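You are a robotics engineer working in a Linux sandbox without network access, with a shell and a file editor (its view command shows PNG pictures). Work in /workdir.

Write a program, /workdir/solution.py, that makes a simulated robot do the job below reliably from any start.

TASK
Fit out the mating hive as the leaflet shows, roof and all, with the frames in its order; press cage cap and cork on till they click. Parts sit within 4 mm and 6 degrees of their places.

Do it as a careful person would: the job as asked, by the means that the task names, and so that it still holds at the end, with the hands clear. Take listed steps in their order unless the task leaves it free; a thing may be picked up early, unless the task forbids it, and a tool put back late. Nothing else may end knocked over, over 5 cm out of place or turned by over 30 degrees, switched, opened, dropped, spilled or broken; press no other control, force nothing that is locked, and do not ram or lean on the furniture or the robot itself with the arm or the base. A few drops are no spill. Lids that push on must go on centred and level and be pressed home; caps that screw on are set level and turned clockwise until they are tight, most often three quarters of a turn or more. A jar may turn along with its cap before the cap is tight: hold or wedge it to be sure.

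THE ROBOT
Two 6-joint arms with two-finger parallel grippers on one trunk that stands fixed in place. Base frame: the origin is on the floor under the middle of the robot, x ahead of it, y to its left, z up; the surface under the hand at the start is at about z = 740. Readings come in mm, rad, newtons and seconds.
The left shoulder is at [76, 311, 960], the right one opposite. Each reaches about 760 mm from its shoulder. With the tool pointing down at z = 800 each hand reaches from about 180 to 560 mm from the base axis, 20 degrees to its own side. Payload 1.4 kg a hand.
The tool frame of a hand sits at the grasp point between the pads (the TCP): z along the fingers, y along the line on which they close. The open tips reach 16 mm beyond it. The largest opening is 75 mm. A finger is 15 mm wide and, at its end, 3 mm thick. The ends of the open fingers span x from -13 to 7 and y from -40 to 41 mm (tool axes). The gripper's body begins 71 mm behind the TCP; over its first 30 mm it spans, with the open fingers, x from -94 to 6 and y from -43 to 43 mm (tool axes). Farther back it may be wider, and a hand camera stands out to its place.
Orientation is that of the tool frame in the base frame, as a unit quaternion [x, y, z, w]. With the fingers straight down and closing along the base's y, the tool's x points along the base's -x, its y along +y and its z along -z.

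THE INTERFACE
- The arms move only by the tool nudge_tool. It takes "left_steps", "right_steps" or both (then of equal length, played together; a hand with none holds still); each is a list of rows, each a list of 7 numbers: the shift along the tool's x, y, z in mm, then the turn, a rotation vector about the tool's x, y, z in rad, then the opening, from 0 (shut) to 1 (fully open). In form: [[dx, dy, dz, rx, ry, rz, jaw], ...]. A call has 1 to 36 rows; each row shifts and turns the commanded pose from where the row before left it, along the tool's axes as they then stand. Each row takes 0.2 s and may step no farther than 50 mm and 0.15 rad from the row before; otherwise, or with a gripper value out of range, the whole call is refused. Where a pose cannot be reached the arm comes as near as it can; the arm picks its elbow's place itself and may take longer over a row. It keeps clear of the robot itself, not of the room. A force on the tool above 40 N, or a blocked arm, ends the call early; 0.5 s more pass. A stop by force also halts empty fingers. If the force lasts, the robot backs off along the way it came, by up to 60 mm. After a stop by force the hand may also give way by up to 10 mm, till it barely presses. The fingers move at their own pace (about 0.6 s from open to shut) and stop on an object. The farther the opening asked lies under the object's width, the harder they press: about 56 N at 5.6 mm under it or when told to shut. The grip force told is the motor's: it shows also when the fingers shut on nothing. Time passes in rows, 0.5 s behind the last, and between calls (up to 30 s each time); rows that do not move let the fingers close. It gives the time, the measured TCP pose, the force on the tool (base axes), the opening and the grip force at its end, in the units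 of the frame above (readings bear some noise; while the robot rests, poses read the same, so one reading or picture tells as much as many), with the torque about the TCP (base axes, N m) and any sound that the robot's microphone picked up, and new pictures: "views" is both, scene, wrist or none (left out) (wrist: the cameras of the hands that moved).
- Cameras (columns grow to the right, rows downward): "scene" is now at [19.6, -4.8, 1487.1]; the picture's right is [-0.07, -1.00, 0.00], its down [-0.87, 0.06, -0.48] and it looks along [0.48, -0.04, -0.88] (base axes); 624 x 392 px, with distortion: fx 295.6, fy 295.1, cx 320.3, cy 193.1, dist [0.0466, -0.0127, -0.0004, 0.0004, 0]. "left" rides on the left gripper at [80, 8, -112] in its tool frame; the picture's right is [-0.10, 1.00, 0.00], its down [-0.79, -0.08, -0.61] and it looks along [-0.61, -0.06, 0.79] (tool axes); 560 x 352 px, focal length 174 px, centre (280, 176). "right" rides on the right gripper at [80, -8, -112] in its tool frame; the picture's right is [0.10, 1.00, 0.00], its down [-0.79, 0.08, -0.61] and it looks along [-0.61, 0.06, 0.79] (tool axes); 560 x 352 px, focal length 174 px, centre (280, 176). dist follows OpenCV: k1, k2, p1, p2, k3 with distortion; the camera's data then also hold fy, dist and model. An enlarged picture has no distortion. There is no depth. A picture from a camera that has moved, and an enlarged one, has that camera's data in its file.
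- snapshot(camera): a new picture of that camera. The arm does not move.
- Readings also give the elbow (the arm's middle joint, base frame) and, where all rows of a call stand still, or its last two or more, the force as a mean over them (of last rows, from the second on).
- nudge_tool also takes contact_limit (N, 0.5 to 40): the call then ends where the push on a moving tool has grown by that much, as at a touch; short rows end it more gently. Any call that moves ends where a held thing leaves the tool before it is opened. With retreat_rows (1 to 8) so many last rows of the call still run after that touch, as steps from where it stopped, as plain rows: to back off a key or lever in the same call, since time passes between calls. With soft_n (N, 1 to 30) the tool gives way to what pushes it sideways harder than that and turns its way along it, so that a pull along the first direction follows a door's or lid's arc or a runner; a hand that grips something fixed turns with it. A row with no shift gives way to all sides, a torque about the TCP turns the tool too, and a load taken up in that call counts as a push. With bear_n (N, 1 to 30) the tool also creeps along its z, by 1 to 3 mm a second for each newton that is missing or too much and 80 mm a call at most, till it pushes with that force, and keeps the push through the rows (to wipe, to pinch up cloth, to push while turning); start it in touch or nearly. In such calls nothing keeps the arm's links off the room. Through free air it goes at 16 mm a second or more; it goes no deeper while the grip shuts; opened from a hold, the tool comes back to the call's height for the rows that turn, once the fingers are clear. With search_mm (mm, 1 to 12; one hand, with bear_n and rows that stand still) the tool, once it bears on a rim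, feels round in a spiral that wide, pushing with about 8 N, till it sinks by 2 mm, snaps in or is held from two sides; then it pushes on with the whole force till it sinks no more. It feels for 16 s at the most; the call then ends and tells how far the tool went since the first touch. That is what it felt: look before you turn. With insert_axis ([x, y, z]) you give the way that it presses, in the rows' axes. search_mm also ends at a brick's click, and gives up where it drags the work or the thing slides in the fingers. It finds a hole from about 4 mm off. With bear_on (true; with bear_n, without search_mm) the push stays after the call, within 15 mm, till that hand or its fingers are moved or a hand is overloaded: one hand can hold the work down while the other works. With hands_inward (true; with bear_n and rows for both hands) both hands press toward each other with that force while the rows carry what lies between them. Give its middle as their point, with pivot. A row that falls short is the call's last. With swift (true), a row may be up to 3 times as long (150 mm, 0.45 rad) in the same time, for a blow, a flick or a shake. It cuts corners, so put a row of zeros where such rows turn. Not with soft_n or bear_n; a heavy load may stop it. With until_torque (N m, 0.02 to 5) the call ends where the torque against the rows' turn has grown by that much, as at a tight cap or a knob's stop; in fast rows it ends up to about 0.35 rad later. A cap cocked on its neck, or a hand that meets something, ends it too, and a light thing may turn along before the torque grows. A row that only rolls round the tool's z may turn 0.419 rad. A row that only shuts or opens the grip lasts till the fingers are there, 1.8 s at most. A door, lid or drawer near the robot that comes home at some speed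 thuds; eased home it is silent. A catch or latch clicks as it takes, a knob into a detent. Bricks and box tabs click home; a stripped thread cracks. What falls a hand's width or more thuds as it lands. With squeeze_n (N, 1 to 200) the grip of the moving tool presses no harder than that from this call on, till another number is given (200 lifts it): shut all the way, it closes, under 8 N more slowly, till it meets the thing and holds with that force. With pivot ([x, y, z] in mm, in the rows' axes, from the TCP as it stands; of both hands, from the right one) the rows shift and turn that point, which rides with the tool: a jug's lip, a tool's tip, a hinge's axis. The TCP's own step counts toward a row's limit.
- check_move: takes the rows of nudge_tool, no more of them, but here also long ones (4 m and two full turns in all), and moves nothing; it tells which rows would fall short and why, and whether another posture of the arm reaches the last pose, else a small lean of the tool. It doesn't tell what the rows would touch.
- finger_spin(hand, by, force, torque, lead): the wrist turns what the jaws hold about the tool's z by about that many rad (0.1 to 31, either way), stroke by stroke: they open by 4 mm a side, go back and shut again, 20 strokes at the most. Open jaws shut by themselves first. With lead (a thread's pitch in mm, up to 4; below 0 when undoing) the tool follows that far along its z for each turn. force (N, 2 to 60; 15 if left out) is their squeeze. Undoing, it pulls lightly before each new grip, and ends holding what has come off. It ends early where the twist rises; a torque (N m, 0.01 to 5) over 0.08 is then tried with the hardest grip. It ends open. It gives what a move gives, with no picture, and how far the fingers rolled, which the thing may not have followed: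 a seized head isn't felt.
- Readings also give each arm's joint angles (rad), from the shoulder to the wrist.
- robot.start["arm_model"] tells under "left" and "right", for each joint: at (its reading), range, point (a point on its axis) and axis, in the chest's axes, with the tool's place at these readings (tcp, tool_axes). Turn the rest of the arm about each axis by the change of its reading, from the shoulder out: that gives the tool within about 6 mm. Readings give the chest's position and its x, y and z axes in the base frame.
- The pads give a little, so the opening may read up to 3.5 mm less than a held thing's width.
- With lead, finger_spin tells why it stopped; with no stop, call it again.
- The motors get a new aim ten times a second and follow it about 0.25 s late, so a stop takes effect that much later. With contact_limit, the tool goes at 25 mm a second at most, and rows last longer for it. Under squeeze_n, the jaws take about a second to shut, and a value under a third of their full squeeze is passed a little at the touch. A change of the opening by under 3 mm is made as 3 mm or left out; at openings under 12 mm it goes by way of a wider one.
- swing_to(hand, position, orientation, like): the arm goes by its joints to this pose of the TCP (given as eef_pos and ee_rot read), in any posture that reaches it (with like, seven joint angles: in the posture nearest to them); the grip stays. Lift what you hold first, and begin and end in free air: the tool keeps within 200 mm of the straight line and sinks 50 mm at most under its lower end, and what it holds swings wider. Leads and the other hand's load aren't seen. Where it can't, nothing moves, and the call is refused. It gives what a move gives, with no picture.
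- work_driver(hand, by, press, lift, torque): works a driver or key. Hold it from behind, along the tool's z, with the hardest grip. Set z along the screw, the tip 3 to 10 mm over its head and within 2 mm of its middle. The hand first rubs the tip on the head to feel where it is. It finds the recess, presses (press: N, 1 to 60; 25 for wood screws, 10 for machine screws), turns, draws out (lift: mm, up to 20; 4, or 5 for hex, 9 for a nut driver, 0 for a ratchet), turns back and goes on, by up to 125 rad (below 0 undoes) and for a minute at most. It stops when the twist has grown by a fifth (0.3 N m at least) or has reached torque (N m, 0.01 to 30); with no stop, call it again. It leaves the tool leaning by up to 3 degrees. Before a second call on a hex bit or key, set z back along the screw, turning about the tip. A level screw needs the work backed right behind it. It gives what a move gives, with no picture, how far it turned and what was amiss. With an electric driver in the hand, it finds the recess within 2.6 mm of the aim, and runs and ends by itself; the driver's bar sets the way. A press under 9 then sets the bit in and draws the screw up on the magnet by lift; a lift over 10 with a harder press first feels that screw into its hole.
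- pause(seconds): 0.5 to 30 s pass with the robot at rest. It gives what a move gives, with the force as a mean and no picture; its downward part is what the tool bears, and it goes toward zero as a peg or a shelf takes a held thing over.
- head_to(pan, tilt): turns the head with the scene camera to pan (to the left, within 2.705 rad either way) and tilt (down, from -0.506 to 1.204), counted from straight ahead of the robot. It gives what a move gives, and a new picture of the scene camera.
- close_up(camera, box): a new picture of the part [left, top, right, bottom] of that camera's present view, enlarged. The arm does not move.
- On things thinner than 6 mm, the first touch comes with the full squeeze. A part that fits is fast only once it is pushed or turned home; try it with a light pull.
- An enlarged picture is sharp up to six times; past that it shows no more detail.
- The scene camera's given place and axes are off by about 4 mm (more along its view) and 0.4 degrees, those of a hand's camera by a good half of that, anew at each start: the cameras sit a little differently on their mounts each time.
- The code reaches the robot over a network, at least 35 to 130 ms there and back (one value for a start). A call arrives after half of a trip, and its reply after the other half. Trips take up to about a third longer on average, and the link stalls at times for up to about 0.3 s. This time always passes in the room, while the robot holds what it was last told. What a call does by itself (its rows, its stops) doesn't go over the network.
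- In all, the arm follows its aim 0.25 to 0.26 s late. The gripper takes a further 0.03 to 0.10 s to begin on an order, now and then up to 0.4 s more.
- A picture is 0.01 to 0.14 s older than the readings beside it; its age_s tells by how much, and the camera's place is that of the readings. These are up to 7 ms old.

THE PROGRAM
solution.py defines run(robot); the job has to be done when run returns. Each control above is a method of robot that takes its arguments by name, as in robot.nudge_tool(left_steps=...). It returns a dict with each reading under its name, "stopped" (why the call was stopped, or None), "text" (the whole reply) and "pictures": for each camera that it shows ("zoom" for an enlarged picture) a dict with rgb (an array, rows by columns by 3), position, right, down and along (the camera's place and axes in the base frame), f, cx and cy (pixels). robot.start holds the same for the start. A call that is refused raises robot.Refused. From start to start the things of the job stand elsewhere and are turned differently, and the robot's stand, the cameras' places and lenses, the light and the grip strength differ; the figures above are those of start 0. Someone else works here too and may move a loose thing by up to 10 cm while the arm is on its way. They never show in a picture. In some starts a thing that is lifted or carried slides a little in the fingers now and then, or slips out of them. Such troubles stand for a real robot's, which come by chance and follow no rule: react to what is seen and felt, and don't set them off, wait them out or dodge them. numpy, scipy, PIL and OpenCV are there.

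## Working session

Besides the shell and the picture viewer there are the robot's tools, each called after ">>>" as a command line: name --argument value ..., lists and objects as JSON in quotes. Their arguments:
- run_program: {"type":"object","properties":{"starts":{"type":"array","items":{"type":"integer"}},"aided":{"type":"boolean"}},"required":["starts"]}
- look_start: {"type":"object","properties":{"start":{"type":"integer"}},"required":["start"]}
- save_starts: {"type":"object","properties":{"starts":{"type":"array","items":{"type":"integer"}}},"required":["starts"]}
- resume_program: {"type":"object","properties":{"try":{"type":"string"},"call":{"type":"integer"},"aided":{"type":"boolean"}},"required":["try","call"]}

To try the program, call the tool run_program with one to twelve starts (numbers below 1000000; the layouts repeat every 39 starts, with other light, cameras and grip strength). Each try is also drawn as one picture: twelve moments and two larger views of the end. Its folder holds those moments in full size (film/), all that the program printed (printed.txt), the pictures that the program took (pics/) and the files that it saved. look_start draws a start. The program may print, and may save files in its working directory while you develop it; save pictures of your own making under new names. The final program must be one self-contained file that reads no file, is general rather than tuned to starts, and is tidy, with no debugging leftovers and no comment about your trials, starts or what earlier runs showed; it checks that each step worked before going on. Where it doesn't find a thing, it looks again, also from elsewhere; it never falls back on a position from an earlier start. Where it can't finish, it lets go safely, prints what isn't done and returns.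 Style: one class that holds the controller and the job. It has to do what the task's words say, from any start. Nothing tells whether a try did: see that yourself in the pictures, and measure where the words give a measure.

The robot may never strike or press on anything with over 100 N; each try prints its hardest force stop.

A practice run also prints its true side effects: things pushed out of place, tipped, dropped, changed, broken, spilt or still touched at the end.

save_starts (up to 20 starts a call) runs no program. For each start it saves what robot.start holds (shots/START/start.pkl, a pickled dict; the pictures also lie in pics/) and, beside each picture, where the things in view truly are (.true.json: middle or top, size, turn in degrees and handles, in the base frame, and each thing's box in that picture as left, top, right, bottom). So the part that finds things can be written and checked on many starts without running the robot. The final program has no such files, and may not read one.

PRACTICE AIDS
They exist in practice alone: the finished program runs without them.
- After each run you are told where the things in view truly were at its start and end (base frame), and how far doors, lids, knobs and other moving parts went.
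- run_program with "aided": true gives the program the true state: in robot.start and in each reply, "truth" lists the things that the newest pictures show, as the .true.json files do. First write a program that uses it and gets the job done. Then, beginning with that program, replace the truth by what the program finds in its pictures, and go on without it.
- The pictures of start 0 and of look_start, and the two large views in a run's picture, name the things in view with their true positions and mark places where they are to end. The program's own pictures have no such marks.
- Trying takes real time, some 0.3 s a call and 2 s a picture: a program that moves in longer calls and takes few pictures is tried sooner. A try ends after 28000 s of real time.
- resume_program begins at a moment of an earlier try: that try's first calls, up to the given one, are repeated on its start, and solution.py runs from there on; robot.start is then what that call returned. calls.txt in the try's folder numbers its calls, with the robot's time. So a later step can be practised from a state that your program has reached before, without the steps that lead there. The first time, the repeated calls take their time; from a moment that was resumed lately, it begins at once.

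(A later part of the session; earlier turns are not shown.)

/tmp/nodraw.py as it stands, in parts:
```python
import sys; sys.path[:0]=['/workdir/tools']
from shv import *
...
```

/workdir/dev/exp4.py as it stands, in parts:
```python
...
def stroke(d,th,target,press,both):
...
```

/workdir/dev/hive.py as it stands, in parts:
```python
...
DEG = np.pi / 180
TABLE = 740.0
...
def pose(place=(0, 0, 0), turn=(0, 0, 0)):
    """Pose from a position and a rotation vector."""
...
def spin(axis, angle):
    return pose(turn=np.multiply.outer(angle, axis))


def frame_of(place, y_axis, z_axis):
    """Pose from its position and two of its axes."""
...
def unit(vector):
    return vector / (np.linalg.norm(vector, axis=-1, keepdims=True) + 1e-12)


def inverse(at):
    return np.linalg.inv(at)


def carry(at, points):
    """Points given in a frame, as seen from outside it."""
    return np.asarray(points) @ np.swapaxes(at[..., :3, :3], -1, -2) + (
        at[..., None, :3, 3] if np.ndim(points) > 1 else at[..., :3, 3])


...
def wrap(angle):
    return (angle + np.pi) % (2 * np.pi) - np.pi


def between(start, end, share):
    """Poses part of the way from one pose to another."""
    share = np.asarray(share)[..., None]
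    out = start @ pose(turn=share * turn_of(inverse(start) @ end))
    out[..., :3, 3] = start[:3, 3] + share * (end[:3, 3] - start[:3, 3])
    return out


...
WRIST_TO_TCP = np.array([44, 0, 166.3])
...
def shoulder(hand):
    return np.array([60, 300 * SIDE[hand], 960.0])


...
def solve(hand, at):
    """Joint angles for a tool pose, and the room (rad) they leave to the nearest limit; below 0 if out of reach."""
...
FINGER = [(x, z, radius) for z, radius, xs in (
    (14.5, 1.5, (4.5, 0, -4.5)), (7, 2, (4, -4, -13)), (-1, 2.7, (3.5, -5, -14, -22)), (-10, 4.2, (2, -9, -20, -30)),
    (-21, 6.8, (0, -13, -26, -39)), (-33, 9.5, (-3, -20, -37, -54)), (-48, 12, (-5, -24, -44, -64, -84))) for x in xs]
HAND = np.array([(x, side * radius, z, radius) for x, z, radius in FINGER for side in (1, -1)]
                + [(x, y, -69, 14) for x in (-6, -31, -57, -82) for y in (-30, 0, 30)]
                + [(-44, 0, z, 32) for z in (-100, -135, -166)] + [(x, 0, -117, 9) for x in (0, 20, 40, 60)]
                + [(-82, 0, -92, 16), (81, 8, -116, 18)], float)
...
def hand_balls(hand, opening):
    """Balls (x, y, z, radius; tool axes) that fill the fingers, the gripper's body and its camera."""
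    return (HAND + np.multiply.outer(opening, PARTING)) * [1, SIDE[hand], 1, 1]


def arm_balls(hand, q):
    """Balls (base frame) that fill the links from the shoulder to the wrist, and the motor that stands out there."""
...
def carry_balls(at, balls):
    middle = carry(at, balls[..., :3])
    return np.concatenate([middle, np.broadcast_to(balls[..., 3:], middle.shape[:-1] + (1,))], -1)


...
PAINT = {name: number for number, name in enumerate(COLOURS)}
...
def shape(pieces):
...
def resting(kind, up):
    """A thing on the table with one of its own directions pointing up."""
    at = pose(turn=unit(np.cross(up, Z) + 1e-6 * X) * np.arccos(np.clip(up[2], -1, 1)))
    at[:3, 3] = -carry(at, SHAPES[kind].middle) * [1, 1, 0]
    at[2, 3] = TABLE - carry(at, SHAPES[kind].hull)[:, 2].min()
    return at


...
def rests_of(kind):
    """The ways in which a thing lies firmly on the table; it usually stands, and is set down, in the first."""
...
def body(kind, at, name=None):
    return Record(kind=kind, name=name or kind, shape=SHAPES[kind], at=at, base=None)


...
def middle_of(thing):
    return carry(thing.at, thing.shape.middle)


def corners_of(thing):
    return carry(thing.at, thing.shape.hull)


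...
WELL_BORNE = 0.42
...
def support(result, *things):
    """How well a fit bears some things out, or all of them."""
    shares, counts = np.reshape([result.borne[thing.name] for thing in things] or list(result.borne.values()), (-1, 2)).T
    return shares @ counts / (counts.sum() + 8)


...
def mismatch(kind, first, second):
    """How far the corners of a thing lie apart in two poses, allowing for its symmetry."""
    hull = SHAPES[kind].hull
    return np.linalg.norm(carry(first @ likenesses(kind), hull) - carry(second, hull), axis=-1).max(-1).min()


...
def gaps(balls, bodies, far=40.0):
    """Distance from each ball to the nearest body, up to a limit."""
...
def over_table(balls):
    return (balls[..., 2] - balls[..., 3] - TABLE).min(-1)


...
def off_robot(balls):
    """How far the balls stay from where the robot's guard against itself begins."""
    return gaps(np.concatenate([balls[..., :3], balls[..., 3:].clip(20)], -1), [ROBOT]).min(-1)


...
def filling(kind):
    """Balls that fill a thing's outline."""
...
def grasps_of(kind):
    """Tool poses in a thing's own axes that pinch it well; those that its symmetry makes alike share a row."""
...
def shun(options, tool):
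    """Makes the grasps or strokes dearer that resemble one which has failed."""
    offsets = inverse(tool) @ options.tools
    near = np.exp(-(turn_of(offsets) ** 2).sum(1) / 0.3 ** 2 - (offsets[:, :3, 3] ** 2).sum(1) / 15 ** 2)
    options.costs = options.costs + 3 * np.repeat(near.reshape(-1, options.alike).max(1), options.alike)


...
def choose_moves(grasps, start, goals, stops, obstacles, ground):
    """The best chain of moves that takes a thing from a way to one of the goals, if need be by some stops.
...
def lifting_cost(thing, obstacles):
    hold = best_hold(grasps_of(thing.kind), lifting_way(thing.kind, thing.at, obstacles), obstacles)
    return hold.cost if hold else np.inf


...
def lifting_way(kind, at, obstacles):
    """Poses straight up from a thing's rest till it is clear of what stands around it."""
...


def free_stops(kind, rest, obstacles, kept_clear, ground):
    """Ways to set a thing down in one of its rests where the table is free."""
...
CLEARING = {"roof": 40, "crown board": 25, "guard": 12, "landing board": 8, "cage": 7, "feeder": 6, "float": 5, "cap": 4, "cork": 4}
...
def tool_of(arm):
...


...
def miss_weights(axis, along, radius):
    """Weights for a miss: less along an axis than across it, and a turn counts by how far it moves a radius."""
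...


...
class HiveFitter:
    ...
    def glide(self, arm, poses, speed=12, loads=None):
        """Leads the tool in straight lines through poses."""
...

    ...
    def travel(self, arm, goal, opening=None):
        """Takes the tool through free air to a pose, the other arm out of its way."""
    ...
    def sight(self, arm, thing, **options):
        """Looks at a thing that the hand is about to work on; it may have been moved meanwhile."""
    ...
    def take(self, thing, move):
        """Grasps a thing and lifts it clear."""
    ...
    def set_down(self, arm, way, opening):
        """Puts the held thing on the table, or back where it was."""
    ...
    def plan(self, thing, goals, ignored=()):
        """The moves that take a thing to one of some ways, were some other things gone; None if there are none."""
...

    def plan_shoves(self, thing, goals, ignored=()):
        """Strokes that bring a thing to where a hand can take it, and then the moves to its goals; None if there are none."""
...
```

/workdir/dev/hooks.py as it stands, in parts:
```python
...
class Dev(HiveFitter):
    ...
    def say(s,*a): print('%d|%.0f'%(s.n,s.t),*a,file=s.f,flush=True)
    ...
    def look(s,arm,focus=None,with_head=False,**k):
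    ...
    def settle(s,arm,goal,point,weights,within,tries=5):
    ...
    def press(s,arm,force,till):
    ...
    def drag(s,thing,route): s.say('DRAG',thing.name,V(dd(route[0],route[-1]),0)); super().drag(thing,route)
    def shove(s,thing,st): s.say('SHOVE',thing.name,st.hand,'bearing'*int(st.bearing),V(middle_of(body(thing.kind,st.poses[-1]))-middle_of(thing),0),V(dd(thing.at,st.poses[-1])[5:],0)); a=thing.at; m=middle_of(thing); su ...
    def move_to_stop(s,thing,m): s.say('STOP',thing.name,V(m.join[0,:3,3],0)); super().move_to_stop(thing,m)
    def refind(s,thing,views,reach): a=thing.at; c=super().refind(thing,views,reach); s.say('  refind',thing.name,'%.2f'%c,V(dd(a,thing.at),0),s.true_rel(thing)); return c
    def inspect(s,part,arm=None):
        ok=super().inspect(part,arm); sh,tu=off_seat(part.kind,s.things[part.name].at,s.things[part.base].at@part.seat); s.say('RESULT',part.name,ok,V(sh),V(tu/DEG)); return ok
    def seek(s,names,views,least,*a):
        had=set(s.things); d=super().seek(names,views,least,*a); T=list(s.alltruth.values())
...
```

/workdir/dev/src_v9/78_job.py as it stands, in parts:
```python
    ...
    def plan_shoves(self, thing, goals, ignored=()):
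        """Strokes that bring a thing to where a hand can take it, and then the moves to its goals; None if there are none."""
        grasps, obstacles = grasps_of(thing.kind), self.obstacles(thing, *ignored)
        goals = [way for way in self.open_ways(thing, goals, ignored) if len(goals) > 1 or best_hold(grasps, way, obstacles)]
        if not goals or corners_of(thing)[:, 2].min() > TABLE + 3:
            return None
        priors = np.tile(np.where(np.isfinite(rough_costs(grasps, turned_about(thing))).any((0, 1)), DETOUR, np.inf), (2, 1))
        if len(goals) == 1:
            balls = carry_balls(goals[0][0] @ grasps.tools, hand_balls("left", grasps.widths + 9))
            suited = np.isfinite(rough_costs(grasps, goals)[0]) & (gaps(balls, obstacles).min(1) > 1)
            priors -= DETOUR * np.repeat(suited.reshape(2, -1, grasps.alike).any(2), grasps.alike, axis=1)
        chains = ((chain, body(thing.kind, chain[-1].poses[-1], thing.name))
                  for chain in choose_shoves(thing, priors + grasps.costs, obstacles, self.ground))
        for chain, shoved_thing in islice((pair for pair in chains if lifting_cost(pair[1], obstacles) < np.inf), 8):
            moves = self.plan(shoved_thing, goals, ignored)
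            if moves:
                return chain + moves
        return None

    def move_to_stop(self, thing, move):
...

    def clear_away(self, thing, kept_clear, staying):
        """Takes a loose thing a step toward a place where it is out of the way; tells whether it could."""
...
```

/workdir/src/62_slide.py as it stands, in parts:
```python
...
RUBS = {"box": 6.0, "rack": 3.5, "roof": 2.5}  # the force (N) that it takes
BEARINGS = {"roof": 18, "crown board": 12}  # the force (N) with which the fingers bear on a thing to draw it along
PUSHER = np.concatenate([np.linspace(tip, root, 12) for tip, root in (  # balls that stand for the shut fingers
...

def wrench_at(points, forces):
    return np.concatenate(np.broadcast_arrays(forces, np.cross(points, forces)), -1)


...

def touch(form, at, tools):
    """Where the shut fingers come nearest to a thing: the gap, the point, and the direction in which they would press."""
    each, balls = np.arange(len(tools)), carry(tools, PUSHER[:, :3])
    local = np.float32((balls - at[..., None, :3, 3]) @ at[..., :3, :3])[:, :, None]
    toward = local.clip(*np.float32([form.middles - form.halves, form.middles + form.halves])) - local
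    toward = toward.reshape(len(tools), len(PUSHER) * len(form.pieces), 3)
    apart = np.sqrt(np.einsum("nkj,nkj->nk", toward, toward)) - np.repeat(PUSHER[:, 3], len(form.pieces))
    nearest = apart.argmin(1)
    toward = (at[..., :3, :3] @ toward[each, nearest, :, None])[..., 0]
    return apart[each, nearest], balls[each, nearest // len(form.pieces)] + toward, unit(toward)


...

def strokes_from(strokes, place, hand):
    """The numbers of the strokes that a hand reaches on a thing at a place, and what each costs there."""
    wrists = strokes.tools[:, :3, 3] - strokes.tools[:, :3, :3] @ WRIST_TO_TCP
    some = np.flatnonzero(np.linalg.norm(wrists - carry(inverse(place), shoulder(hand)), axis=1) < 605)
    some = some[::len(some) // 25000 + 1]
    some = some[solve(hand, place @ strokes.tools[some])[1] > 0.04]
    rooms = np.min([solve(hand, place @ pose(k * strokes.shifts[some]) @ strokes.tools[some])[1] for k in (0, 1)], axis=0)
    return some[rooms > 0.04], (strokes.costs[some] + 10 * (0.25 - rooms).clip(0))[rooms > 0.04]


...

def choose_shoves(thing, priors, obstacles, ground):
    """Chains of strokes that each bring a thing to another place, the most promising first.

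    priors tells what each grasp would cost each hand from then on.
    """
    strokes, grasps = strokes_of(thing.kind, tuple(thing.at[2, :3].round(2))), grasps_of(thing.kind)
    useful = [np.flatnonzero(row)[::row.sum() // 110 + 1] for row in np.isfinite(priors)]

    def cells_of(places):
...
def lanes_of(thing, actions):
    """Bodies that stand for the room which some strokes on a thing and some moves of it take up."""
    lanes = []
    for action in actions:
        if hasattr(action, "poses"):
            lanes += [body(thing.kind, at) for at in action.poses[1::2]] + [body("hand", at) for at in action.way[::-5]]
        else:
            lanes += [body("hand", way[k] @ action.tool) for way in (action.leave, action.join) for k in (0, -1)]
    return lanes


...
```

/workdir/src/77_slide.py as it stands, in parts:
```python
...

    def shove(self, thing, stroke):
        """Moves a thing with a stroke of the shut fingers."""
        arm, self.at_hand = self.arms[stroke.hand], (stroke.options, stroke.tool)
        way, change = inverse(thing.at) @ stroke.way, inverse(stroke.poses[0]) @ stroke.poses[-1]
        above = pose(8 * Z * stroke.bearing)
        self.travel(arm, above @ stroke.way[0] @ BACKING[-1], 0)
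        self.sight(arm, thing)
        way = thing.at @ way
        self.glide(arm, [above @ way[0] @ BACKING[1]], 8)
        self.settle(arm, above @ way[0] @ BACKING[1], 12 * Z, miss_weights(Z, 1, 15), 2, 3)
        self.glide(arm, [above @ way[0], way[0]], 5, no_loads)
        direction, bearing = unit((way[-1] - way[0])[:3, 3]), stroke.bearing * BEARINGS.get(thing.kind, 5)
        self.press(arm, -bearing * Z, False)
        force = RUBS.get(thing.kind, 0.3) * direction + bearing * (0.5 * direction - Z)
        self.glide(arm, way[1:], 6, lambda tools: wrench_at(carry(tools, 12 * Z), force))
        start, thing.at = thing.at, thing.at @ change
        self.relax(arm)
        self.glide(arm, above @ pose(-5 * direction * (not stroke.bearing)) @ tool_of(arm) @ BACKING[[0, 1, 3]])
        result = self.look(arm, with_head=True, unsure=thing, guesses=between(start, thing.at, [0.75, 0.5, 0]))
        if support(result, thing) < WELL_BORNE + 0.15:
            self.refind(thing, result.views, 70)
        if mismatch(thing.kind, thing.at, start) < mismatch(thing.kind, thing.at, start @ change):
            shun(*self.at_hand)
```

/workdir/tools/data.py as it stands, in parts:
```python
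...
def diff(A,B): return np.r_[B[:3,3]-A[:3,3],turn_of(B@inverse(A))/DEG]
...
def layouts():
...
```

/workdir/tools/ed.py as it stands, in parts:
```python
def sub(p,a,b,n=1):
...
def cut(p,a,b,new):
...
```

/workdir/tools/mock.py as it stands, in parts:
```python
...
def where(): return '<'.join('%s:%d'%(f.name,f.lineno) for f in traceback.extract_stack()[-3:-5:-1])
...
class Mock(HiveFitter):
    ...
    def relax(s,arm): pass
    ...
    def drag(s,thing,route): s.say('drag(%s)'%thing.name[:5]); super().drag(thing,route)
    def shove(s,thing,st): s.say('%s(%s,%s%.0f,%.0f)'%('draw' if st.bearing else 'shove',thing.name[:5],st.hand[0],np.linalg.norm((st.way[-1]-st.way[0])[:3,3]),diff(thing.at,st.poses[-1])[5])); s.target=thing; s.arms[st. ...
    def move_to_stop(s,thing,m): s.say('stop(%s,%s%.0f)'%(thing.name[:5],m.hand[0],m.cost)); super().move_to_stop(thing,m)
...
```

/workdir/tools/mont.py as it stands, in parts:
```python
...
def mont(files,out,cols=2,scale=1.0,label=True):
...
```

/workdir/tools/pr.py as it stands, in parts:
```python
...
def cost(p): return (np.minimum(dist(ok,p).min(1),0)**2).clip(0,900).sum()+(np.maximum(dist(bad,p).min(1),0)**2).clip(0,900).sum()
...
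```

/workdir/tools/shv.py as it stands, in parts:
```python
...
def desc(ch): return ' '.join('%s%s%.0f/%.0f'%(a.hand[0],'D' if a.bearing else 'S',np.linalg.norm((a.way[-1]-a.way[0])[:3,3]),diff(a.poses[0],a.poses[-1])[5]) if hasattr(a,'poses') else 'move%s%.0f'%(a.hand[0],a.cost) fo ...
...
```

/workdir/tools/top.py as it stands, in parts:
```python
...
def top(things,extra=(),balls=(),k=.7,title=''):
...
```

```bash
cd /workdir; cat > /tmp/e1.py <<'EOF'
import sys; sys.path[:0]=['/workdir/tools','/workdir']
from ed import *
cut('62_slide.py','BEARINGS = {','def wrench_at','''FINGERTIPS = np.concatenate([np.linspace(tip, root, 12) for tip, root in (  # balls that stand for the shut fingers
    ((3, 0, 13, 3), (-1, 0, -21, 9)), ((-3, 0, 13, 3), (-20, 0, -21, 12)), ((-9, 0, 7, 4), (-39, 0, -21, 9)))])
RAKE_GRIP = inverse(frame_of((0, 0, 79), X, -Z))  # held by its rod, the float reaches over a far thing and rakes it in
RAKE = carry_balls(RAKE_GRIP, np.array(
    [(x, y, 3.75, 3.75) for x, y in product(np.linspace(-13, 13, 4), np.linspace(-48, 48, 13)) if abs(x) > 12 or abs(y) > 47]
    + [(0, 0, z, 5.7) for z in range(12, 66, 9)]))
STRIDE, STRIDES_A_STAGE, STAGES = 2.5, 8, 6
RISING = pose(np.outer([0, 14, 32, 55], Z))
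AIMING_ERRORS = pose([(0, 0, 0), (2, 2, -3), (-2, -2, 1)])


''')
cut('62_slide.py','def touch(','def choose_shoves','''def touch(form, at, tools, pusher):
    """Where a pusher's balls come nearest to a thing: the gap, the point, and the direction in which they would press."""
    each, balls = np.arange(len(tools)), carry(tools, pusher[:, :3])
    local = np.float32((balls - at[..., None, :3, 3]) @ at[..., :3, :3])[:, :, None]
    toward = local.clip(*np.float32([form.middles - form.halves, form.middles + form.halves])) - local
    toward = toward.reshape(len(tools), len(pusher) * len(form.pieces), 3)
    apart = np.sqrt(np.einsum("nkj,nkj->nk", toward, toward)) - np.repeat(pusher[:, 3], len(form.pieces))
    nearest = apart.argmin(1)
    toward = (at[..., :3, :3] @ toward[each, nearest, :, None])[..., 0]
    return apart[each, nearest], balls[each, nearest // len(form.pieces)] + toward, unit(toward)


def shoved(thing, tools, pusher, directions):
    """The poses of a thing at each stage of level strokes against its side; NaN once they ride over or under it, or tip it."""
    form, at, poses = thing.shape, np.tile(thing.at, (len(tools), 1, 1)), []
    gyration, tools = 0.55 * np.linalg.norm(form.half[:2] if thing.at[2, 2] > 0.9 else form.half), tools.copy()
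    too_high = TABLE + 0.65 * np.ptp(corners_of(thing)[:, :2], axis=0).min()
    for _ in range(STAGES * STRIDES_A_STAGE):
        tools[:, :3, 3] += STRIDE * directions
        some = np.flatnonzero(np.isfinite(at[:, 0, 3]))
        gap, point, normal = touch(form, at[some], tools[some], pusher)
        some, gap, point, normal = (column[gap < 0] for column in (some, gap, point, normal))
        middle = carry(at[some], form.middle)
        lever = np.cross(Z, point - middle) / gyration
        sticking = directions[some] - lever * ((lever * directions[some]).sum(1) / (1 + (lever ** 2).sum(1)))[:, None]
        facing, wanted = (np.arctan2(v[:, 1], v[:, 0]) for v in (normal, sticking))
        angle = facing + wrap(wanted - facing).clip(-0.4, 0.4)
        force = np.c_[np.cos(angle), np.sin(angle), 0 * angle]
        twist = 0.7 * (lever * force).sum(1)
        amount = -gap / ((force + lever * twist[:, None]) * normal).sum(1).clip(0.2)
        at[some] = pose(middle + amount[:, None] * force, np.outer(amount * twist / gyration, Z)) @ pose(-middle) @ at[some]
        at[some[(normal[:, 2] < -0.55) | (normal[:, 2] > 0.25) | (point[:, 2] > too_high)]] = np.nan
        poses.append(at.copy())
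    return np.array(poses[STRIDES_A_STAGE - 1::STRIDES_A_STAGE])


def stroke_starts(thing, pusher, dice):
    """Random tool poses from above that put a pusher just beside a thing."""
    corners, count = corners_of(thing), 20000
    low, high = corners.min(0) + [-20, -20, 4.5], corners.max(0) + [20, 20, 0]
    azimuths, tilts, rolls = dice.uniform((0, 0, -1.8), (2 * np.pi, 1, 1.8), (count, 3)).T
    if pusher is RAKE:
        tilts, rolls = 0.35 + 0.6 * tilts, np.round(rolls / (90 * DEG)) * 90 * DEG
    tools = spin(Z, azimuths) @ spin(Y, np.pi - 75 * DEG * tilts ** 0.6) @ spin(Z, rolls)
    balls = carry(tools, pusher[:, :3])
    lowest = balls[np.arange(count), balls[..., 2].argmin(1)]
    tools[:, :3, 3] = low + (high - low) * dice.random((count, 3)) ** [1, 1, 2] - lowest
    tools = tools[np.abs(gaps(carry_balls(tools, pusher), [thing]).min(1) - 9) < 3]
    balls = carry_balls(RISING @ tools[:, None], np.r_[hand_balls("left", 0), pusher])
    return tools[(gaps(balls, [thing], 6.0).min((1, 2)) > 3) & (over_table(balls[:, 0, :len(HAND)]) > 2)]


def random_strokes(thing, raking, dice):
    """Level strokes against a thing, with the rake or the shut fingers: tool poses, shifts, kinds, what each does, and its cost."""
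    pusher = RAKE if raking else FINGERTIPS
    tools = np.repeat(stroke_starts(thing, pusher, dice), 2, axis=0)
    turns, normals = spin(Z, dice.uniform(-1.3, 1.3, len(tools))), touch(thing.shape, thing.at, tools, pusher)[2]
    directions = unit((turns[:, :3, :3] @ normals[..., None])[..., 0] * [1, 1, 0])
    some = np.flatnonzero(raking * (directions * tools[:, :3, 2]).sum(1) < 0.3)[:6000 // len(thing.shape.pieces)]
    tools, directions = tools[some], directions[some]
    outcomes = np.array([shoved(thing, tools @ error, pusher, directions) for error in AIMING_ERRORS])
    stages, some = np.nonzero(np.abs(np.diff(outcomes[0], axis=0, prepend=[0 * tools + thing.at])).max((-1, -2)) > 0.05)
    ends, lengths = outcomes[:, stages, some], STRIDE * STRIDES_A_STAGE * (stages + 1)
    spreads = np.linalg.norm(np.ptp(carry(ends, thing.shape.hull), axis=0), axis=-1).max(-1)
    columns = (tools[some], lengths[:, None] * directions[some], np.full(len(some), raking), ends[0] @ inverse(thing.at),
               3 + 7 * raking + lengths / 60 + spreads / 6)
    return [column[spreads < 40] for column in columns]


@cache
def strokes_of(kind, up):
    """Strokes for a thing that rests with one of its directions pointing up."""
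    thing, dice = body(kind, resting(kind, unit(np.array(up)))), np.random.default_rng(0)
    thing.shape = shape([part for part in thing.shape.pieces if part.paint != PAINT["black"]])
    columns = [np.concatenate(column) for column in zip(*[random_strokes(thing, batch < 6, dice) for batch in range(16)])]
    tools, shifts, raking, changes, costs = (column[np.argsort(columns[-1])] for column in columns)
    return Record(kind=kind, rest=thing.at, tools=tools, shifts=shifts, raking=raking, changes=changes, costs=costs, alike=1)


def strokes_from(strokes, place, hand, with_rake):
    """The numbers of the strokes that a hand reaches on a thing at a place, and what each costs there."""
    wrists = strokes.tools[:, :3, 3] - strokes.tools[:, :3, :3] @ WRIST_TO_TCP
    near = np.linalg.norm(wrists - carry(inverse(place), shoulder(hand)), axis=1) < 605
    some = np.flatnonzero(near & (with_rake | ~strokes.raking))
    some = some[::len(some) // 25000 + 1]
    some = some[solve(hand, place @ strokes.tools[some])[1] > 0.04]
    rooms = np.min([solve(hand, place @ pose(k * strokes.shifts[some]) @ strokes.tools[some])[1] for k in (0, 1)], axis=0)
    good = rooms > 0.04 + 0.04 * strokes.raking[some]
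    return some[good], (strokes.costs[some] + 10 * (0.25 - rooms).clip(0))[good]


def clear_stroke(strokes, place, hand, numbers, obstacles):
    """The first of some strokes on a thing at a place that keeps clear of all else; None if none does."""
    shares = np.linspace(0, 1, 6)
    ways = place @ pose(shares[:, None] * strokes.shifts[numbers, None]) @ strokes.tools[numbers, None]
    tools = np.concatenate([ways, RISING[2:] @ ways[:, :1], RISING[2:] @ ways[:, -1:]], 1)
    postures, rooms = solve(hand, tools)
    balls = np.concatenate([carry_balls(tools, hand_balls(hand, 0)), arm_balls(hand, postures)[..., 4:, :]], -2)
    rakes = np.where(strokes.raking[numbers, None], gaps(carry_balls(tools, RAKE[::2]), obstacles, 8.0).min(-1), 8)
    margins = np.min([gaps(balls, obstacles, 8.0).min(-1), rakes, off_robot(balls) - 10,
                      over_table(balls[..., 2 * len(FINGER):, :]), 150 * rooms], (0, 2))
    for number, way in zip(numbers[margins > 5], ways[margins > 5]):
        poses = place @ between(pose(), strokes.changes[number], shares) @ strokes.rest
        overlaps = (1 - gaps(carry_balls(poses, filling(strokes.kind)), obstacles, 1.0)).sum(1)
        if overlaps.max() < overlaps[0] + 2:
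            return Record(hand=hand, raking=strokes.raking[number], way=way, poses=poses, options=strokes,
                          tool=strokes.tools[number], place=place @ strokes.changes[number])
    return None


''')
sub('62_slide.py','def choose_shoves(thing, priors, obstacles, ground):','def choose_shoves(thing, priors, obstacles, ground, with_rake):')
sub('62_slide.py','strokes_from(strokes, place, hand)\n            numbers','strokes_from(strokes, place, hand, with_rake)\n            numbers')
sub('62_slide.py','''for at in action.way[::-5]]
''','''for at in action.way[::-5]]
            lanes += [body("float", at @ RAKE_GRIP) for at in action.way[::-5] if action.raking]
''')
cut('77_slide.py','    def shove(',None,'''    def sweep(self, arm, thing, stroke, way):
        """Makes a stroke against a thing: leads the shut fingers, or what they hold, along a way."""
        self.at_hand = stroke.options, stroke.tool
        way, change = inverse(thing.at) @ way, inverse(stroke.poses[0]) @ stroke.poses[-1]

        def tools():
            return thing.at @ way @ inverse(arm.grip) if arm.held else thing.at @ way

        self.travel(arm, RISING[-1] @ tools()[0], 0)
        self.sight(arm, thing, with_head=bool(arm.held))
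        way = tools()
        tip = carry(arm.grip, 0 * Z) if arm.held else 12 * Z
        self.glide(arm, [RISING[1] @ way[0]], 8)
        self.settle(arm, RISING[1] @ way[0], tip, miss_weights(Z, 1, 30 if arm.held else 15), 2, 3)
        self.glide(arm, way[:1], 5, no_loads)
        direction = unit((way[-1] - way[0])[:3, 3])
        self.glide(arm, way[1:], 6, lambda poses: wrench_at(carry(poses, tip), RUBS.get(thing.kind, 0.3) * direction))
        start, thing.at = thing.at, thing.at @ change
        self.relax(arm)
        self.glide(arm, pose(-10 * direction) @ RISING[[0, 1, 3]] @ tool_of(arm))
        result = self.look(arm, with_head=True, unsure=thing, guesses=between(start, thing.at, [0.75, 0.5, 0]))
        if support(result, thing) < WELL_BORNE + 0.15:
            self.refind(thing, result.views, 70)
        if mismatch(thing.kind, thing.at, start) < mismatch(thing.kind, thing.at, start @ change):
            shun(*self.at_hand)

    def shove(self, thing, stroke):
        """Moves a thing with a stroke; where that takes the rake, the float may have to be brought to hand first."""
        if not stroke.raking:
            self.sweep(self.arms[stroke.hand], thing, stroke, stroke.way)
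            return
        rake, self.at_hand = self.things["float"], (stroke.options, stroke.tool)
        obstacles, lanes = self.obstacles(rake), lanes_of(thing, [stroke])
        moves = choose_moves(grasps_of(rake.kind), lifting_way(rake.kind, rake.at, obstacles), [stroke.way @ RAKE_GRIP],
                             partial(self.stops_for, rake, lanes, 4), obstacles, self.ground)
        if not moves:
            if lifting_cost(rake, obstacles) < np.inf or not self.clear_away(rake, lanes, [thing]):
                raise RuntimeError(f"the float can't be brought behind the {thing.name}")
        elif len(moves) > 1:
            self.move_to_stop(rake, moves[0])
        else:
            arm = self.take(rake, moves[0])
            self.sweep(arm, thing, stroke, moves[0].join)
            self.set_down(arm, moves[0].leave, moves[0].openings[0])
''')
sub('78_job.py','''        chains = ((chain, body(thing.kind, chain[-1].poses[-1], thing.name))
                  for chain in choose_shoves(thing, priors + grasps.costs, obstacles, self.ground))''','''        with_rake = any(other.kind == "float" and not other.base for other in self.obstacles(thing))
        chains = ((chain, body(thing.kind, chain[-1].poses[-1], thing.name))
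                  for chain in choose_shoves(thing, priors + grasps.costs, obstacles, self.ground, with_rake))''')
sub('/workdir/dev/hooks.py',"'bearing'*int(st.bearing)","'rake'*int(st.raking)")
sub('/workdir/tools/mock.py',"'draw' if st.bearing","'rake' if st.raking")
sub('/workdir/tools/mock.py',"s.target=thing; s.arms[st.hand].opening=0; super().shove(thing,st)","super().shove(thing,st)\n    def sweep(s,arm,thing,st,way):\n        s.target=thing\n        if not arm.held: arm.opening=0\n        else: s.say('sweep(%s %s)'%(arm.hand[0],(arm.grip@inverse(RAKE_GRIP))[2,2].round(2)))\n        super().sweep(arm,thing,st,way)")
EOF
python3 /tmp/e1.py && python3 build.py && cat tools/shv.py /tmp/nodraw.py | head -40; cd tools; export OMP_NUM_THREADS=1; cat > /tmp/t1.py <<'EOF'
import sys; sys.path[:0]=['/workdir/tools']
from mock import *
for kind in ('guard','landing board','cage','roof','cork'):
    for r in rests_of(kind)[:2]:
        t=time.time(); s=strokes_of(kind,tuple(r[2,:3].round(2))); print(kind,r[2,:3].round(2),'%.1fs'%(time.time()-t),len(s.tools),s.raking.sum())
EOF
python3 /tmp/t1.py
```

```text
from mock import *
from top import top
def desc(ch): return ' '.join('%s%s%.0f/%.0f'%(a.hand[0],'D' if a.bearing else 'S',np.linalg.norm((a.way[-1]-a.way[0])[:3,3]),diff(a.poses[0],a.poses[-1])[5]) if hasattr(a,'poses') else 'move%s%.0f'%(a.hand[0],a.cost) for a in ch)
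if __name__=='__main__':
  name=sys.argv[1]; ims=[]
  for k in map(int,sys.argv[2:]):
    m=Mock(k); g=m.things[name]; ign=[t for t in m.things.values() if t is not g and (t.kind in CLEARING or t.kind=='box')]
    for t in ign: del m.things[t.name]
    m.things['box']=body('box',pose((400,-500,740)))
    goals=m.stops_for(g) if 0 else free_stops(g.kind,rests_of(g.kind)[0],m.obstacles(g),[],m.ground)
    t=time.time(); r=m.plan(g,goals) or m.plan_shoves(g,goals); print(k,'%.0fs'%(time.time()-t),r and desc(r),flush=True)
    ims.append(top(m.obstacles(),extra=[body(g.kind,a.poses[-1]) for a in r or [] if hasattr(a,'poses')],k=.36,title=str(k)))
  mont(ims,'/tmp/m.png',3)
import sys; sys.path[:0]=['/workdir/tools']
from shv import *
orig=hive.strokes_from
def nf(strokes,place,hand):
    n,c=orig(strokes,place,hand); k=~strokes.bearing[n]; return n[k],c[k]
hive.strokes_from=nf
for a in sys.argv[1:]:
  name,ks=a.split(':')
  for k in map(int,ks.split(',')):
    m=Mock(k); g=m.things[name]; ign=[t for t in m.things.values() if t is not g and (t.kind in CLEARING or t.kind=='box')]
    for t in ign: del m.things[t.name]
    m.things['box']=body('box',pose((300,-100 if name=='roof' else -500,740)))
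    goals=free_stops(g.kind,rests_of(g.kind)[0],m.obstacles(g),[],m.ground)
    t=time.time(); r=m.plan(g,goals) or m.plan_shoves(g,goals); print(name,k,'%.0fs'%(time.time()-t),r and desc(r),flush=True)
guard [0.   0.87 0.5 ] 21.8s 21733 6792
guard [-0. -1. -0.] 32.3s 35932 21139
landing board [0. 0. 1.] 32.7s 28346 20229
landing board [-0.   -0.26 -0.96] 22.5s 26886 10278
cage [0. 0. 1.] 15.9s 3345 2633
cage [1.   0.   0.05] 24.5s 40978 27720
roof [0. 0. 1.] 27.6s 49531 19385
roof [ 0.  0. -1.] 12.3s 44759 11939
cork [0. 0. 1.] 22.3s 32347 20864
cork [ 0.  0. -1.] 28.3s 52629 34157
```

```bash
cd /workdir/tools; export OMP_NUM_THREADS=1; sed -i "s/'D' if a.bearing else 'S'/'R' if a.raking else 'S'/" shv.py; cat > far.py <<'EOF'
from shv import *
for a in sys.argv[1:]:
  name,ks=a.split(':')
  for k in map(int,ks.split(',')):
    m=Mock(k); g=m.things[name]; ign=[t for t in m.things.values() if t is not g and (t.kind in CLEARING or t.kind=='box')]
    for t in ign: del m.things[t.name]
    m.things['box']=body('box',pose((300,-100 if name=='roof' else -500*np.sign(g.at[1,3]),740)))
    m.things['float']=body('float',pose((100,700,740)))
    goals=free_stops(g.kind,rests_of(g.kind)[0],m.obstacles(g),[],m.ground)
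    t=time.time(); r=m.plan(g,goals) or m.plan_shoves(g,goals); print(name,k,middle_of(g).round(),'%.0fs'%(time.time()-t),r and desc(r),flush=True)
EOF
(python3 far.py guard:4,5,7,15,28,13,2 > /tmp/a.txt &); python3 far.py "landing board:6,16" cage:1,16 roof:2,11; sleep 20; cat /tmp/a.txt
```

```text
landing board 6 [691. 130. 753.] 36s lS40/-8 lR60/9 movel10
landing board 16 [761.  62. 753.] 33s lR80/-21 rR120/-64 mover11
cage 1 [796. 139. 776.] 17s lR40/-10 movel26
cage 16 [733. -81. 776.] 18s rS40/-30 mover16
roof 2 [ 619. -341.  773.] 30s rS120/-11 mover2
roof 11 [ 498. -320.  773.] 0s mover1
guard 4 [770. 388. 746.] 23s lR80/50 movel13
guard 5 [541. 258. 746.] 26s None
guard 7 [785. 297. 746.] 22s lR100/64 movel11
guard 15 [750. 344. 746.] 22s lR80/48 movel11
guard 28 [798. 279. 746.] 22s lS80/-51 movel19
guard 13 [533. 321. 746.] 23s lR100/-55 movel6
guard 2 [607.  22. 746.] 0s mover5
```

```bash
cd /workdir/tools; export OMP_NUM_THREADS=1; cat all.sh; cp /tmp/m.txt /tmp/m_v9.txt; grep -E "draw|shove" /tmp/m_v9.txt | cut -c1-330; (nohup ./all.sh mock.py /tmp/m.txt 5 4 16 6 7 1 15 28 13 2 11 38 >/dev/null 2>&1 &) ; cat > /tmp/t2.py <<'EOF'
import sys; sys.path[:0]=['/workdir/tools']
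from mock import *
from top import top
mont([top(layouts()[k].values(),k=.42,title=str(k)) for k in (5,4,16,1)],'/tmp/m.png',2)
EOF
python3 /tmp/t2.py
```

```text
#!/bin/bash
# all.sh script out starts...
export OMP_NUM_THREADS=1; s=$1; o=$2; shift 2; rm -f $o
echo "$@" | tr ' ' '\n' | xargs -P 2 -I{} sh -c "QUIET=1 python3 /workdir/tools/$s {} >> $o 2>&1"
sort -n $o -o $o
0 443s sim1086 looks113 draw(landi,l60,-0) shove(landi,l60,-23) shove(guard,l40,18) stop(feede,l3) drag(box) stop(cork,r2) stop(landi,l13) stop(landi,r5) lan:r4 shove(guard,l60,38) stop(guard,l10) stop(guard,r7) gua:r12 gua:r5 fou:l5 bro:l4 sec:l4 hon:l4 fee:l5 flo:r12 cro:r3 stop(cage,l16) cag:l5 stop(cork,r1) cor:l7 cap:r5 roo
1 2528s sim1486 looks153 stop(float,l4) stop(cork,r3) drag(box) shove(crown,r100,5) stop(crown,r14) drag(box) draw(landi,l60,0) draw(landi,r100,0) stop(landi,r10) stop(float,l2) shove(guard,l80,1) draw(guard,l120,-0) draw(guard,r60,-0) shove(guard,l120,-71) stop(guard,r8) drag(rack) draw(cage,l80,0) drag(box) stop(cage,l18) drag
2 890s sim1223 looks129 stop(cork,r4) stop(crown,r12) drag(box) shove(guard,l60,-37) stop(cap,r9) drag(box) stop(float,r4) stop(landi,l2) lan:l12 stop(guard,l6) gua:l13 gua:r2 fou:l12 bro:l13 sec:l11 hon:l12 fee:l14 flo:r3 drag(box) drag(box) drag(box) drag(box) drag(box) drag(box) drag(box) cro:r10 stop(cage,l16) cag:r4 cor:r14
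4 425s sim1104 looks112 draw(landi,l40,0) draw(guard,l40,-0) shove(guard,l20,-3) draw(guard,l40,0) draw(guard,l120,0) draw(guard,l40,0) draw(guard,l120,0) shove(guard,l120,69) stop(cork,l2) stop(cap,r3) stop(feede,r2) drag(box) drag(box) lan:l10 stop(guard,l8) gua:l13 gua:r2 fou:l7 bro:l7 sec:l7 hon:l7 fee:r6 flo:l10 cro:r3 stop
5 810s sim1105 looks117 drag(rack) shove(guard,l80,-35) shove(guard,l60,-25) draw(guard,l40,0) shove(guard,l60,-39) stop(feede,r2) drag(box) drag(box) stop(float,r3) stop(landi,l10) stop(landi,l2) lan:l17 stop(guard,l5) gua:l13 gua:r2 fou:l9 bro:l9 sec:l10 hon:l9 fee:r4 flo:r3 stop(crown,r1) cro:r1 cag:l6 stop(cork,r3) cor:r3 ca
6 1069s sim984 looks101 stop(float,l3) stop(cork,r1) drag(box) draw(landi,l80,-0) draw(landi,l40,-0) stop(landi,l11) shove(guard,l40,-22) draw(guard,l20,0) drag(box) stop(landi,l5) lan:l16 gua:r20 gua:r3 fou:l7 bro:l7 sec:l7 hon:l8 fee:l9 flo:l10 cro:r6 cag:l10 cor:r3 cap:r15 draw(roof,r80,0) roo:r7
7 721s sim1048 looks110 shove(landi,l80,21) stop(cage,l9) shove(guard,l40,10) shove(guard,l20,3) draw(guard,l100,-0) shove(guard,l60,38) stop(float,l2) drag(box) drag(box) stop(landi,l12) lan:l14 stop(guard,l11) gua:l15 gua:r2 fou:l7 bro:l7 sec:l7 hon:l7 fee:l7 flo:l8 stop(crown,r1) cro:r1 cag:l6 stop(cork,r4) cor:r3 cap:r5 shov
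8 392s sim888 looks90 draw(landi,l80,-0) draw(landi,l40,-0) stop(cork,r7) stop(feede,l3) drag(box) stop(landi,l13) lan:l12 gua:l21 gua:r2 fou:l11 bro:l10 sec:l10 hon:l10 fee:l10 flo:r15 cro:r4 cag:l10 cor:r6 cap:r7 shove(roof,r80,8) roo:r11
12 384s sim865 looks91 stop(float,r3) stop(cap,r3) drag(box) stop(cage,r12) stop(cork,r2) drag(box) lan:l20 gua:l14 gua:r2 fou:l8 bro:l7 sec:l9 hon:l7 fee:l7 flo:r3 cro:r9 cag:r13 cor:r3 cap:r6 shove(roof,r100,1) roo:r4
13 345s sim971 looks102 stop(landi,l10) draw(guard,l120,-0) drag(box) stop(cork,l4) stop(landi,l9) lan:l12 stop(guard,l6) gua:l12 gua:r1 fou:l13 bro:l15 sec:l14 stop(honey,l3) hon:r5 fee:r8 flo:r6 stop(crown,r7) cro:r3 cag:l21 stop(cork,l4) cor:r6 cap:r6 shove(roof,r120,21) roo:r6
15 221s sim838 looks85 draw(guard,l100,-0) shove(guard,l80,54) stop(float,l3) stop(feede,l1) drag(box) lan:r10 stop(guard,l8) gua:l4 gua:r1 fou:l4 bro:l3 sec:l3 hon:l3 fee:l4 flo:l4 cro:r2 cag:l10 cor:r15 cap:r7 roo:r3
16 1196s sim1292 looks136 drag(rack) stop(crown,r3) drag(box) draw(landi,l20,-0) draw(landi,l20,-0) draw(landi,l40,-0) draw(landi,l60,-0) draw(landi,r100,-0) stop(landi,r10) stop(guard,r28) draw(cage,r20,-0) stop(cage,r20) drag(box) drag(rack) HIT(box -5 glide:1988<let_go:2406) stop(float,l5) stop(landi,r3) lan:r10 shove(guard,r
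17 219s sim891 looks91 draw(landi,l80,-0) drag(box) drag(box) stop(cork,r4) stop(landi,l12) lan:l11 gua:l12 gua:r1 fou:l7 bro:l7 sec:l7 hon:l7 stop(feede,r19) fee:r7 flo:r7 cro:r2 cag:l13 cor:r3 cap:r7 shove(roof,r100,-19) roo:r10
18 238s sim933 looks96 draw(landi,l40,-0) stop(float,r3) stop(cork,l1) drag(box) stop(cap,r4) stop(landi,l12) stop(landi,l4) lan:l10 gua:l12 gua:r2 fou:l7 bro:l7 sec:l7 hon:l7 fee:l7 flo:r5 cro:r7 cag:l7 cor:l14 cap:r6 shove(roof,r80,12) roo:r10
19 220s sim877 looks88 shove(guard,l60,-29) shove(guard,l80,-51) stop(float,l4) drag(box) drag(box) stop(cork,r2) stop(landi,l10) lan:r10 gua:l5 gua:l5 fou:l5 bro:l4 sec:l3 hon:l4 fee:l4 flo:l3 cro:r5 cag:l3 cor:l9 cap:l6 roo:r4
20 142s sim856 looks92 shove(guard,l40,22) stop(float,r3) drag(box) stop(feede,l2) lan:l3 shove(guard,l20,2) stop(guard,l10) gua:l15 gua:l1 fou:l13 bro:l5 sec:l4 hon:l3 fee:l5 flo:r4 cro:r2 cag:l6 stop(cork,l12) cor:l4 cap:l7 roo:r3
21 228s sim929 looks93 shove(guard,l60,37) stop(cork,r2) stop(float,l2) drag(box) stop(landi,l21) stop(landi,l4) lan:l13 shove(guard,l80,-52) gua:l19 gua:r2 fou:l7 bro:l7 sec:l7 hon:l7 fee:l7 flo:l8 cro:r3 cag:l10 cor:r4 cap:r9 shove(roof,r120,-17) roo:r10
22 337s sim1018 looks108 shove(guard,l60,-37) stop(float,l3) drag(box) stop(landi,l4) stop(landi,l5) stop(landi,r2) lan:r2 shove(guard,l20,-0) stop(guard,l35) stop(guard,r18) gua:r14 gua:r2 fou:l4 bro:l3 sec:l4 hon:l4 fee:l4 flo:l4 cro:r3 cag:l5 stop(cork,r9) cor:l5 cap:r6 shove(roof,r80,12) roo:r7
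23 182s sim905 looks93 shove(guard,l80,54) stop(float,r4) stop(cap,l3) drag(box) stop(landi,l5) stop(landi,r3) lan:r2 stop(guard,l10) gua:l4 gua:r2 fou:l3 bro:l3 sec:l4 hon:l4 fee:l6 flo:r7 cro:r11 cag:l6 cor:l9 cap:l5 roo:r3
26 153s sim788 looks82 shove(guard,l60,-37) stop(float,r2) drag(box) stop(landi,r8) lan:r10 gua:l6 gua:r2 fou:l5 bro:l4 sec:l3 hon:l5 fee:l4 flo:r4 cro:r2 cag:l17 cor:l13 cap:r5 roo:r3
27 225s sim954 looks99 draw(guard,l120,-0) shove(guard,l100,-64) stop(cap,l3) drag(box) stop(float,l4) shove(landi,l60,14) stop(landi,l14) stop(landi,l3) lan:l13 stop(guard,l6) gua:l13 gua:r2 fou:l7 bro:l7 sec:l7 hon:l7 fee:l7 flo:l8 cro:r3 cag:l8 cor:r6 cap:l7 shove(roof,r100,-20) roo:r17
28 248s sim987 looks102 draw(landi,l40,-0) draw(guard,l40,0) shove(guard,l40,-22) shove(guard,l40,-21) stop(cap,r3) stop(float,l2) stop(cork,r2) drag(box) <lan29> stop(cage,l5) lan:l13 shove(guard,l60,-34) gua:l16 gua:r4 fou:l7 bro:l7 sec:l6 hon:l5 fee:l5 flo:l6 stop(crown,r1) cro:r3 cag:l5 cor:r3 cap:r8 draw(roof,r120,-0) roo:r
30 167s sim896 looks97 draw(guard,l20,0) shove(guard,l40,13) shove(guard,l40,8) shove(guard,l100,33) stop(cork,l2) drag(box) stop(landi,l7) lan:r2 stop(guard,l23) gua:l5 gua:r2 fou:l4 bro:l3 sec:l3 hon:l4 fee:l4 flo:l4 cro:r4 cag:l23 cor:l3 cap:l5 shove(roof,r120,-24) roo:r9
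33 89s sim922 looks92 stop(float,l8) drag(box) drag(box) stop(landi,l6) lan:r10 shove(guard,l100,-25) stop(guard,l8) gua:l5 gua:r2 fou:l4 bro:l3 sec:l6 hon:l4 fee:l3 flo:l4 cro:r5 cag:l5 stop(cork,r8) cor:l7 cap:l13 roo:r3
34 128s sim1012 looks108 shove(guard,l20,5) stop(float,r2) stop(cap,l4) drag(box) stop(cork,r3) stop(cage,l13) stop(landi,l6) lan:l14 shove(guard,l60,24) stop(guard,l14) gua:l13 gua:r8 fou:l15 bro:l14 sec:l12 stop(honey,l2) hon:r4 fee:r12 flo:r3 cro:r2 cag:l6 cor:r3 cap:l7 roo:r6
36 414s sim947 looks96 drag(rack) stop(cork,r2) drag(box) stop(float,r2) stop(landi,l13) lan:l20 gua:l14 gua:r1 fou:l14 bro:l17 sec:l14 stop(honey,l3) hon:r6 fee:l10 flo:r3 cro:r4 stop(cage,l8) cag:r7 cor:r3 cap:r8 shove(roof,r80,2) roo:r10
37 124s sim958 looks95 shove(guard,l40,-24) stop(guard,l5) stop(cork,r2) stop(cap,l3) stop(float,r2) drag(box) drag(box) stop(landi,l8) lan:r3 gua:l4 gua:r1 fou:l4 bro:l3 sec:l3 hon:l4 fee:l4 flo:r7 cro:r2 cag:l5 cor:r14 cap:l5 roo:r3
38 142s sim931 looks99 draw(landi,l120,0) shove(guard,l60,27) stop(cork,r2) drag(box) stop(float,r3) stop(cage,r5) draw(landi,l40,0) stop(landi,l18) HIT(feeder -1 glide:1988<pinch:2369) lan:l12 stop(guard,l5) gua:l12 gua:r1 fou:l8 bro:l8 sec:l9 hon:l11 fee:l11 flo:r3 cro:r3 cag:r8 cor:r3 cap:r13 roo:r12
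```

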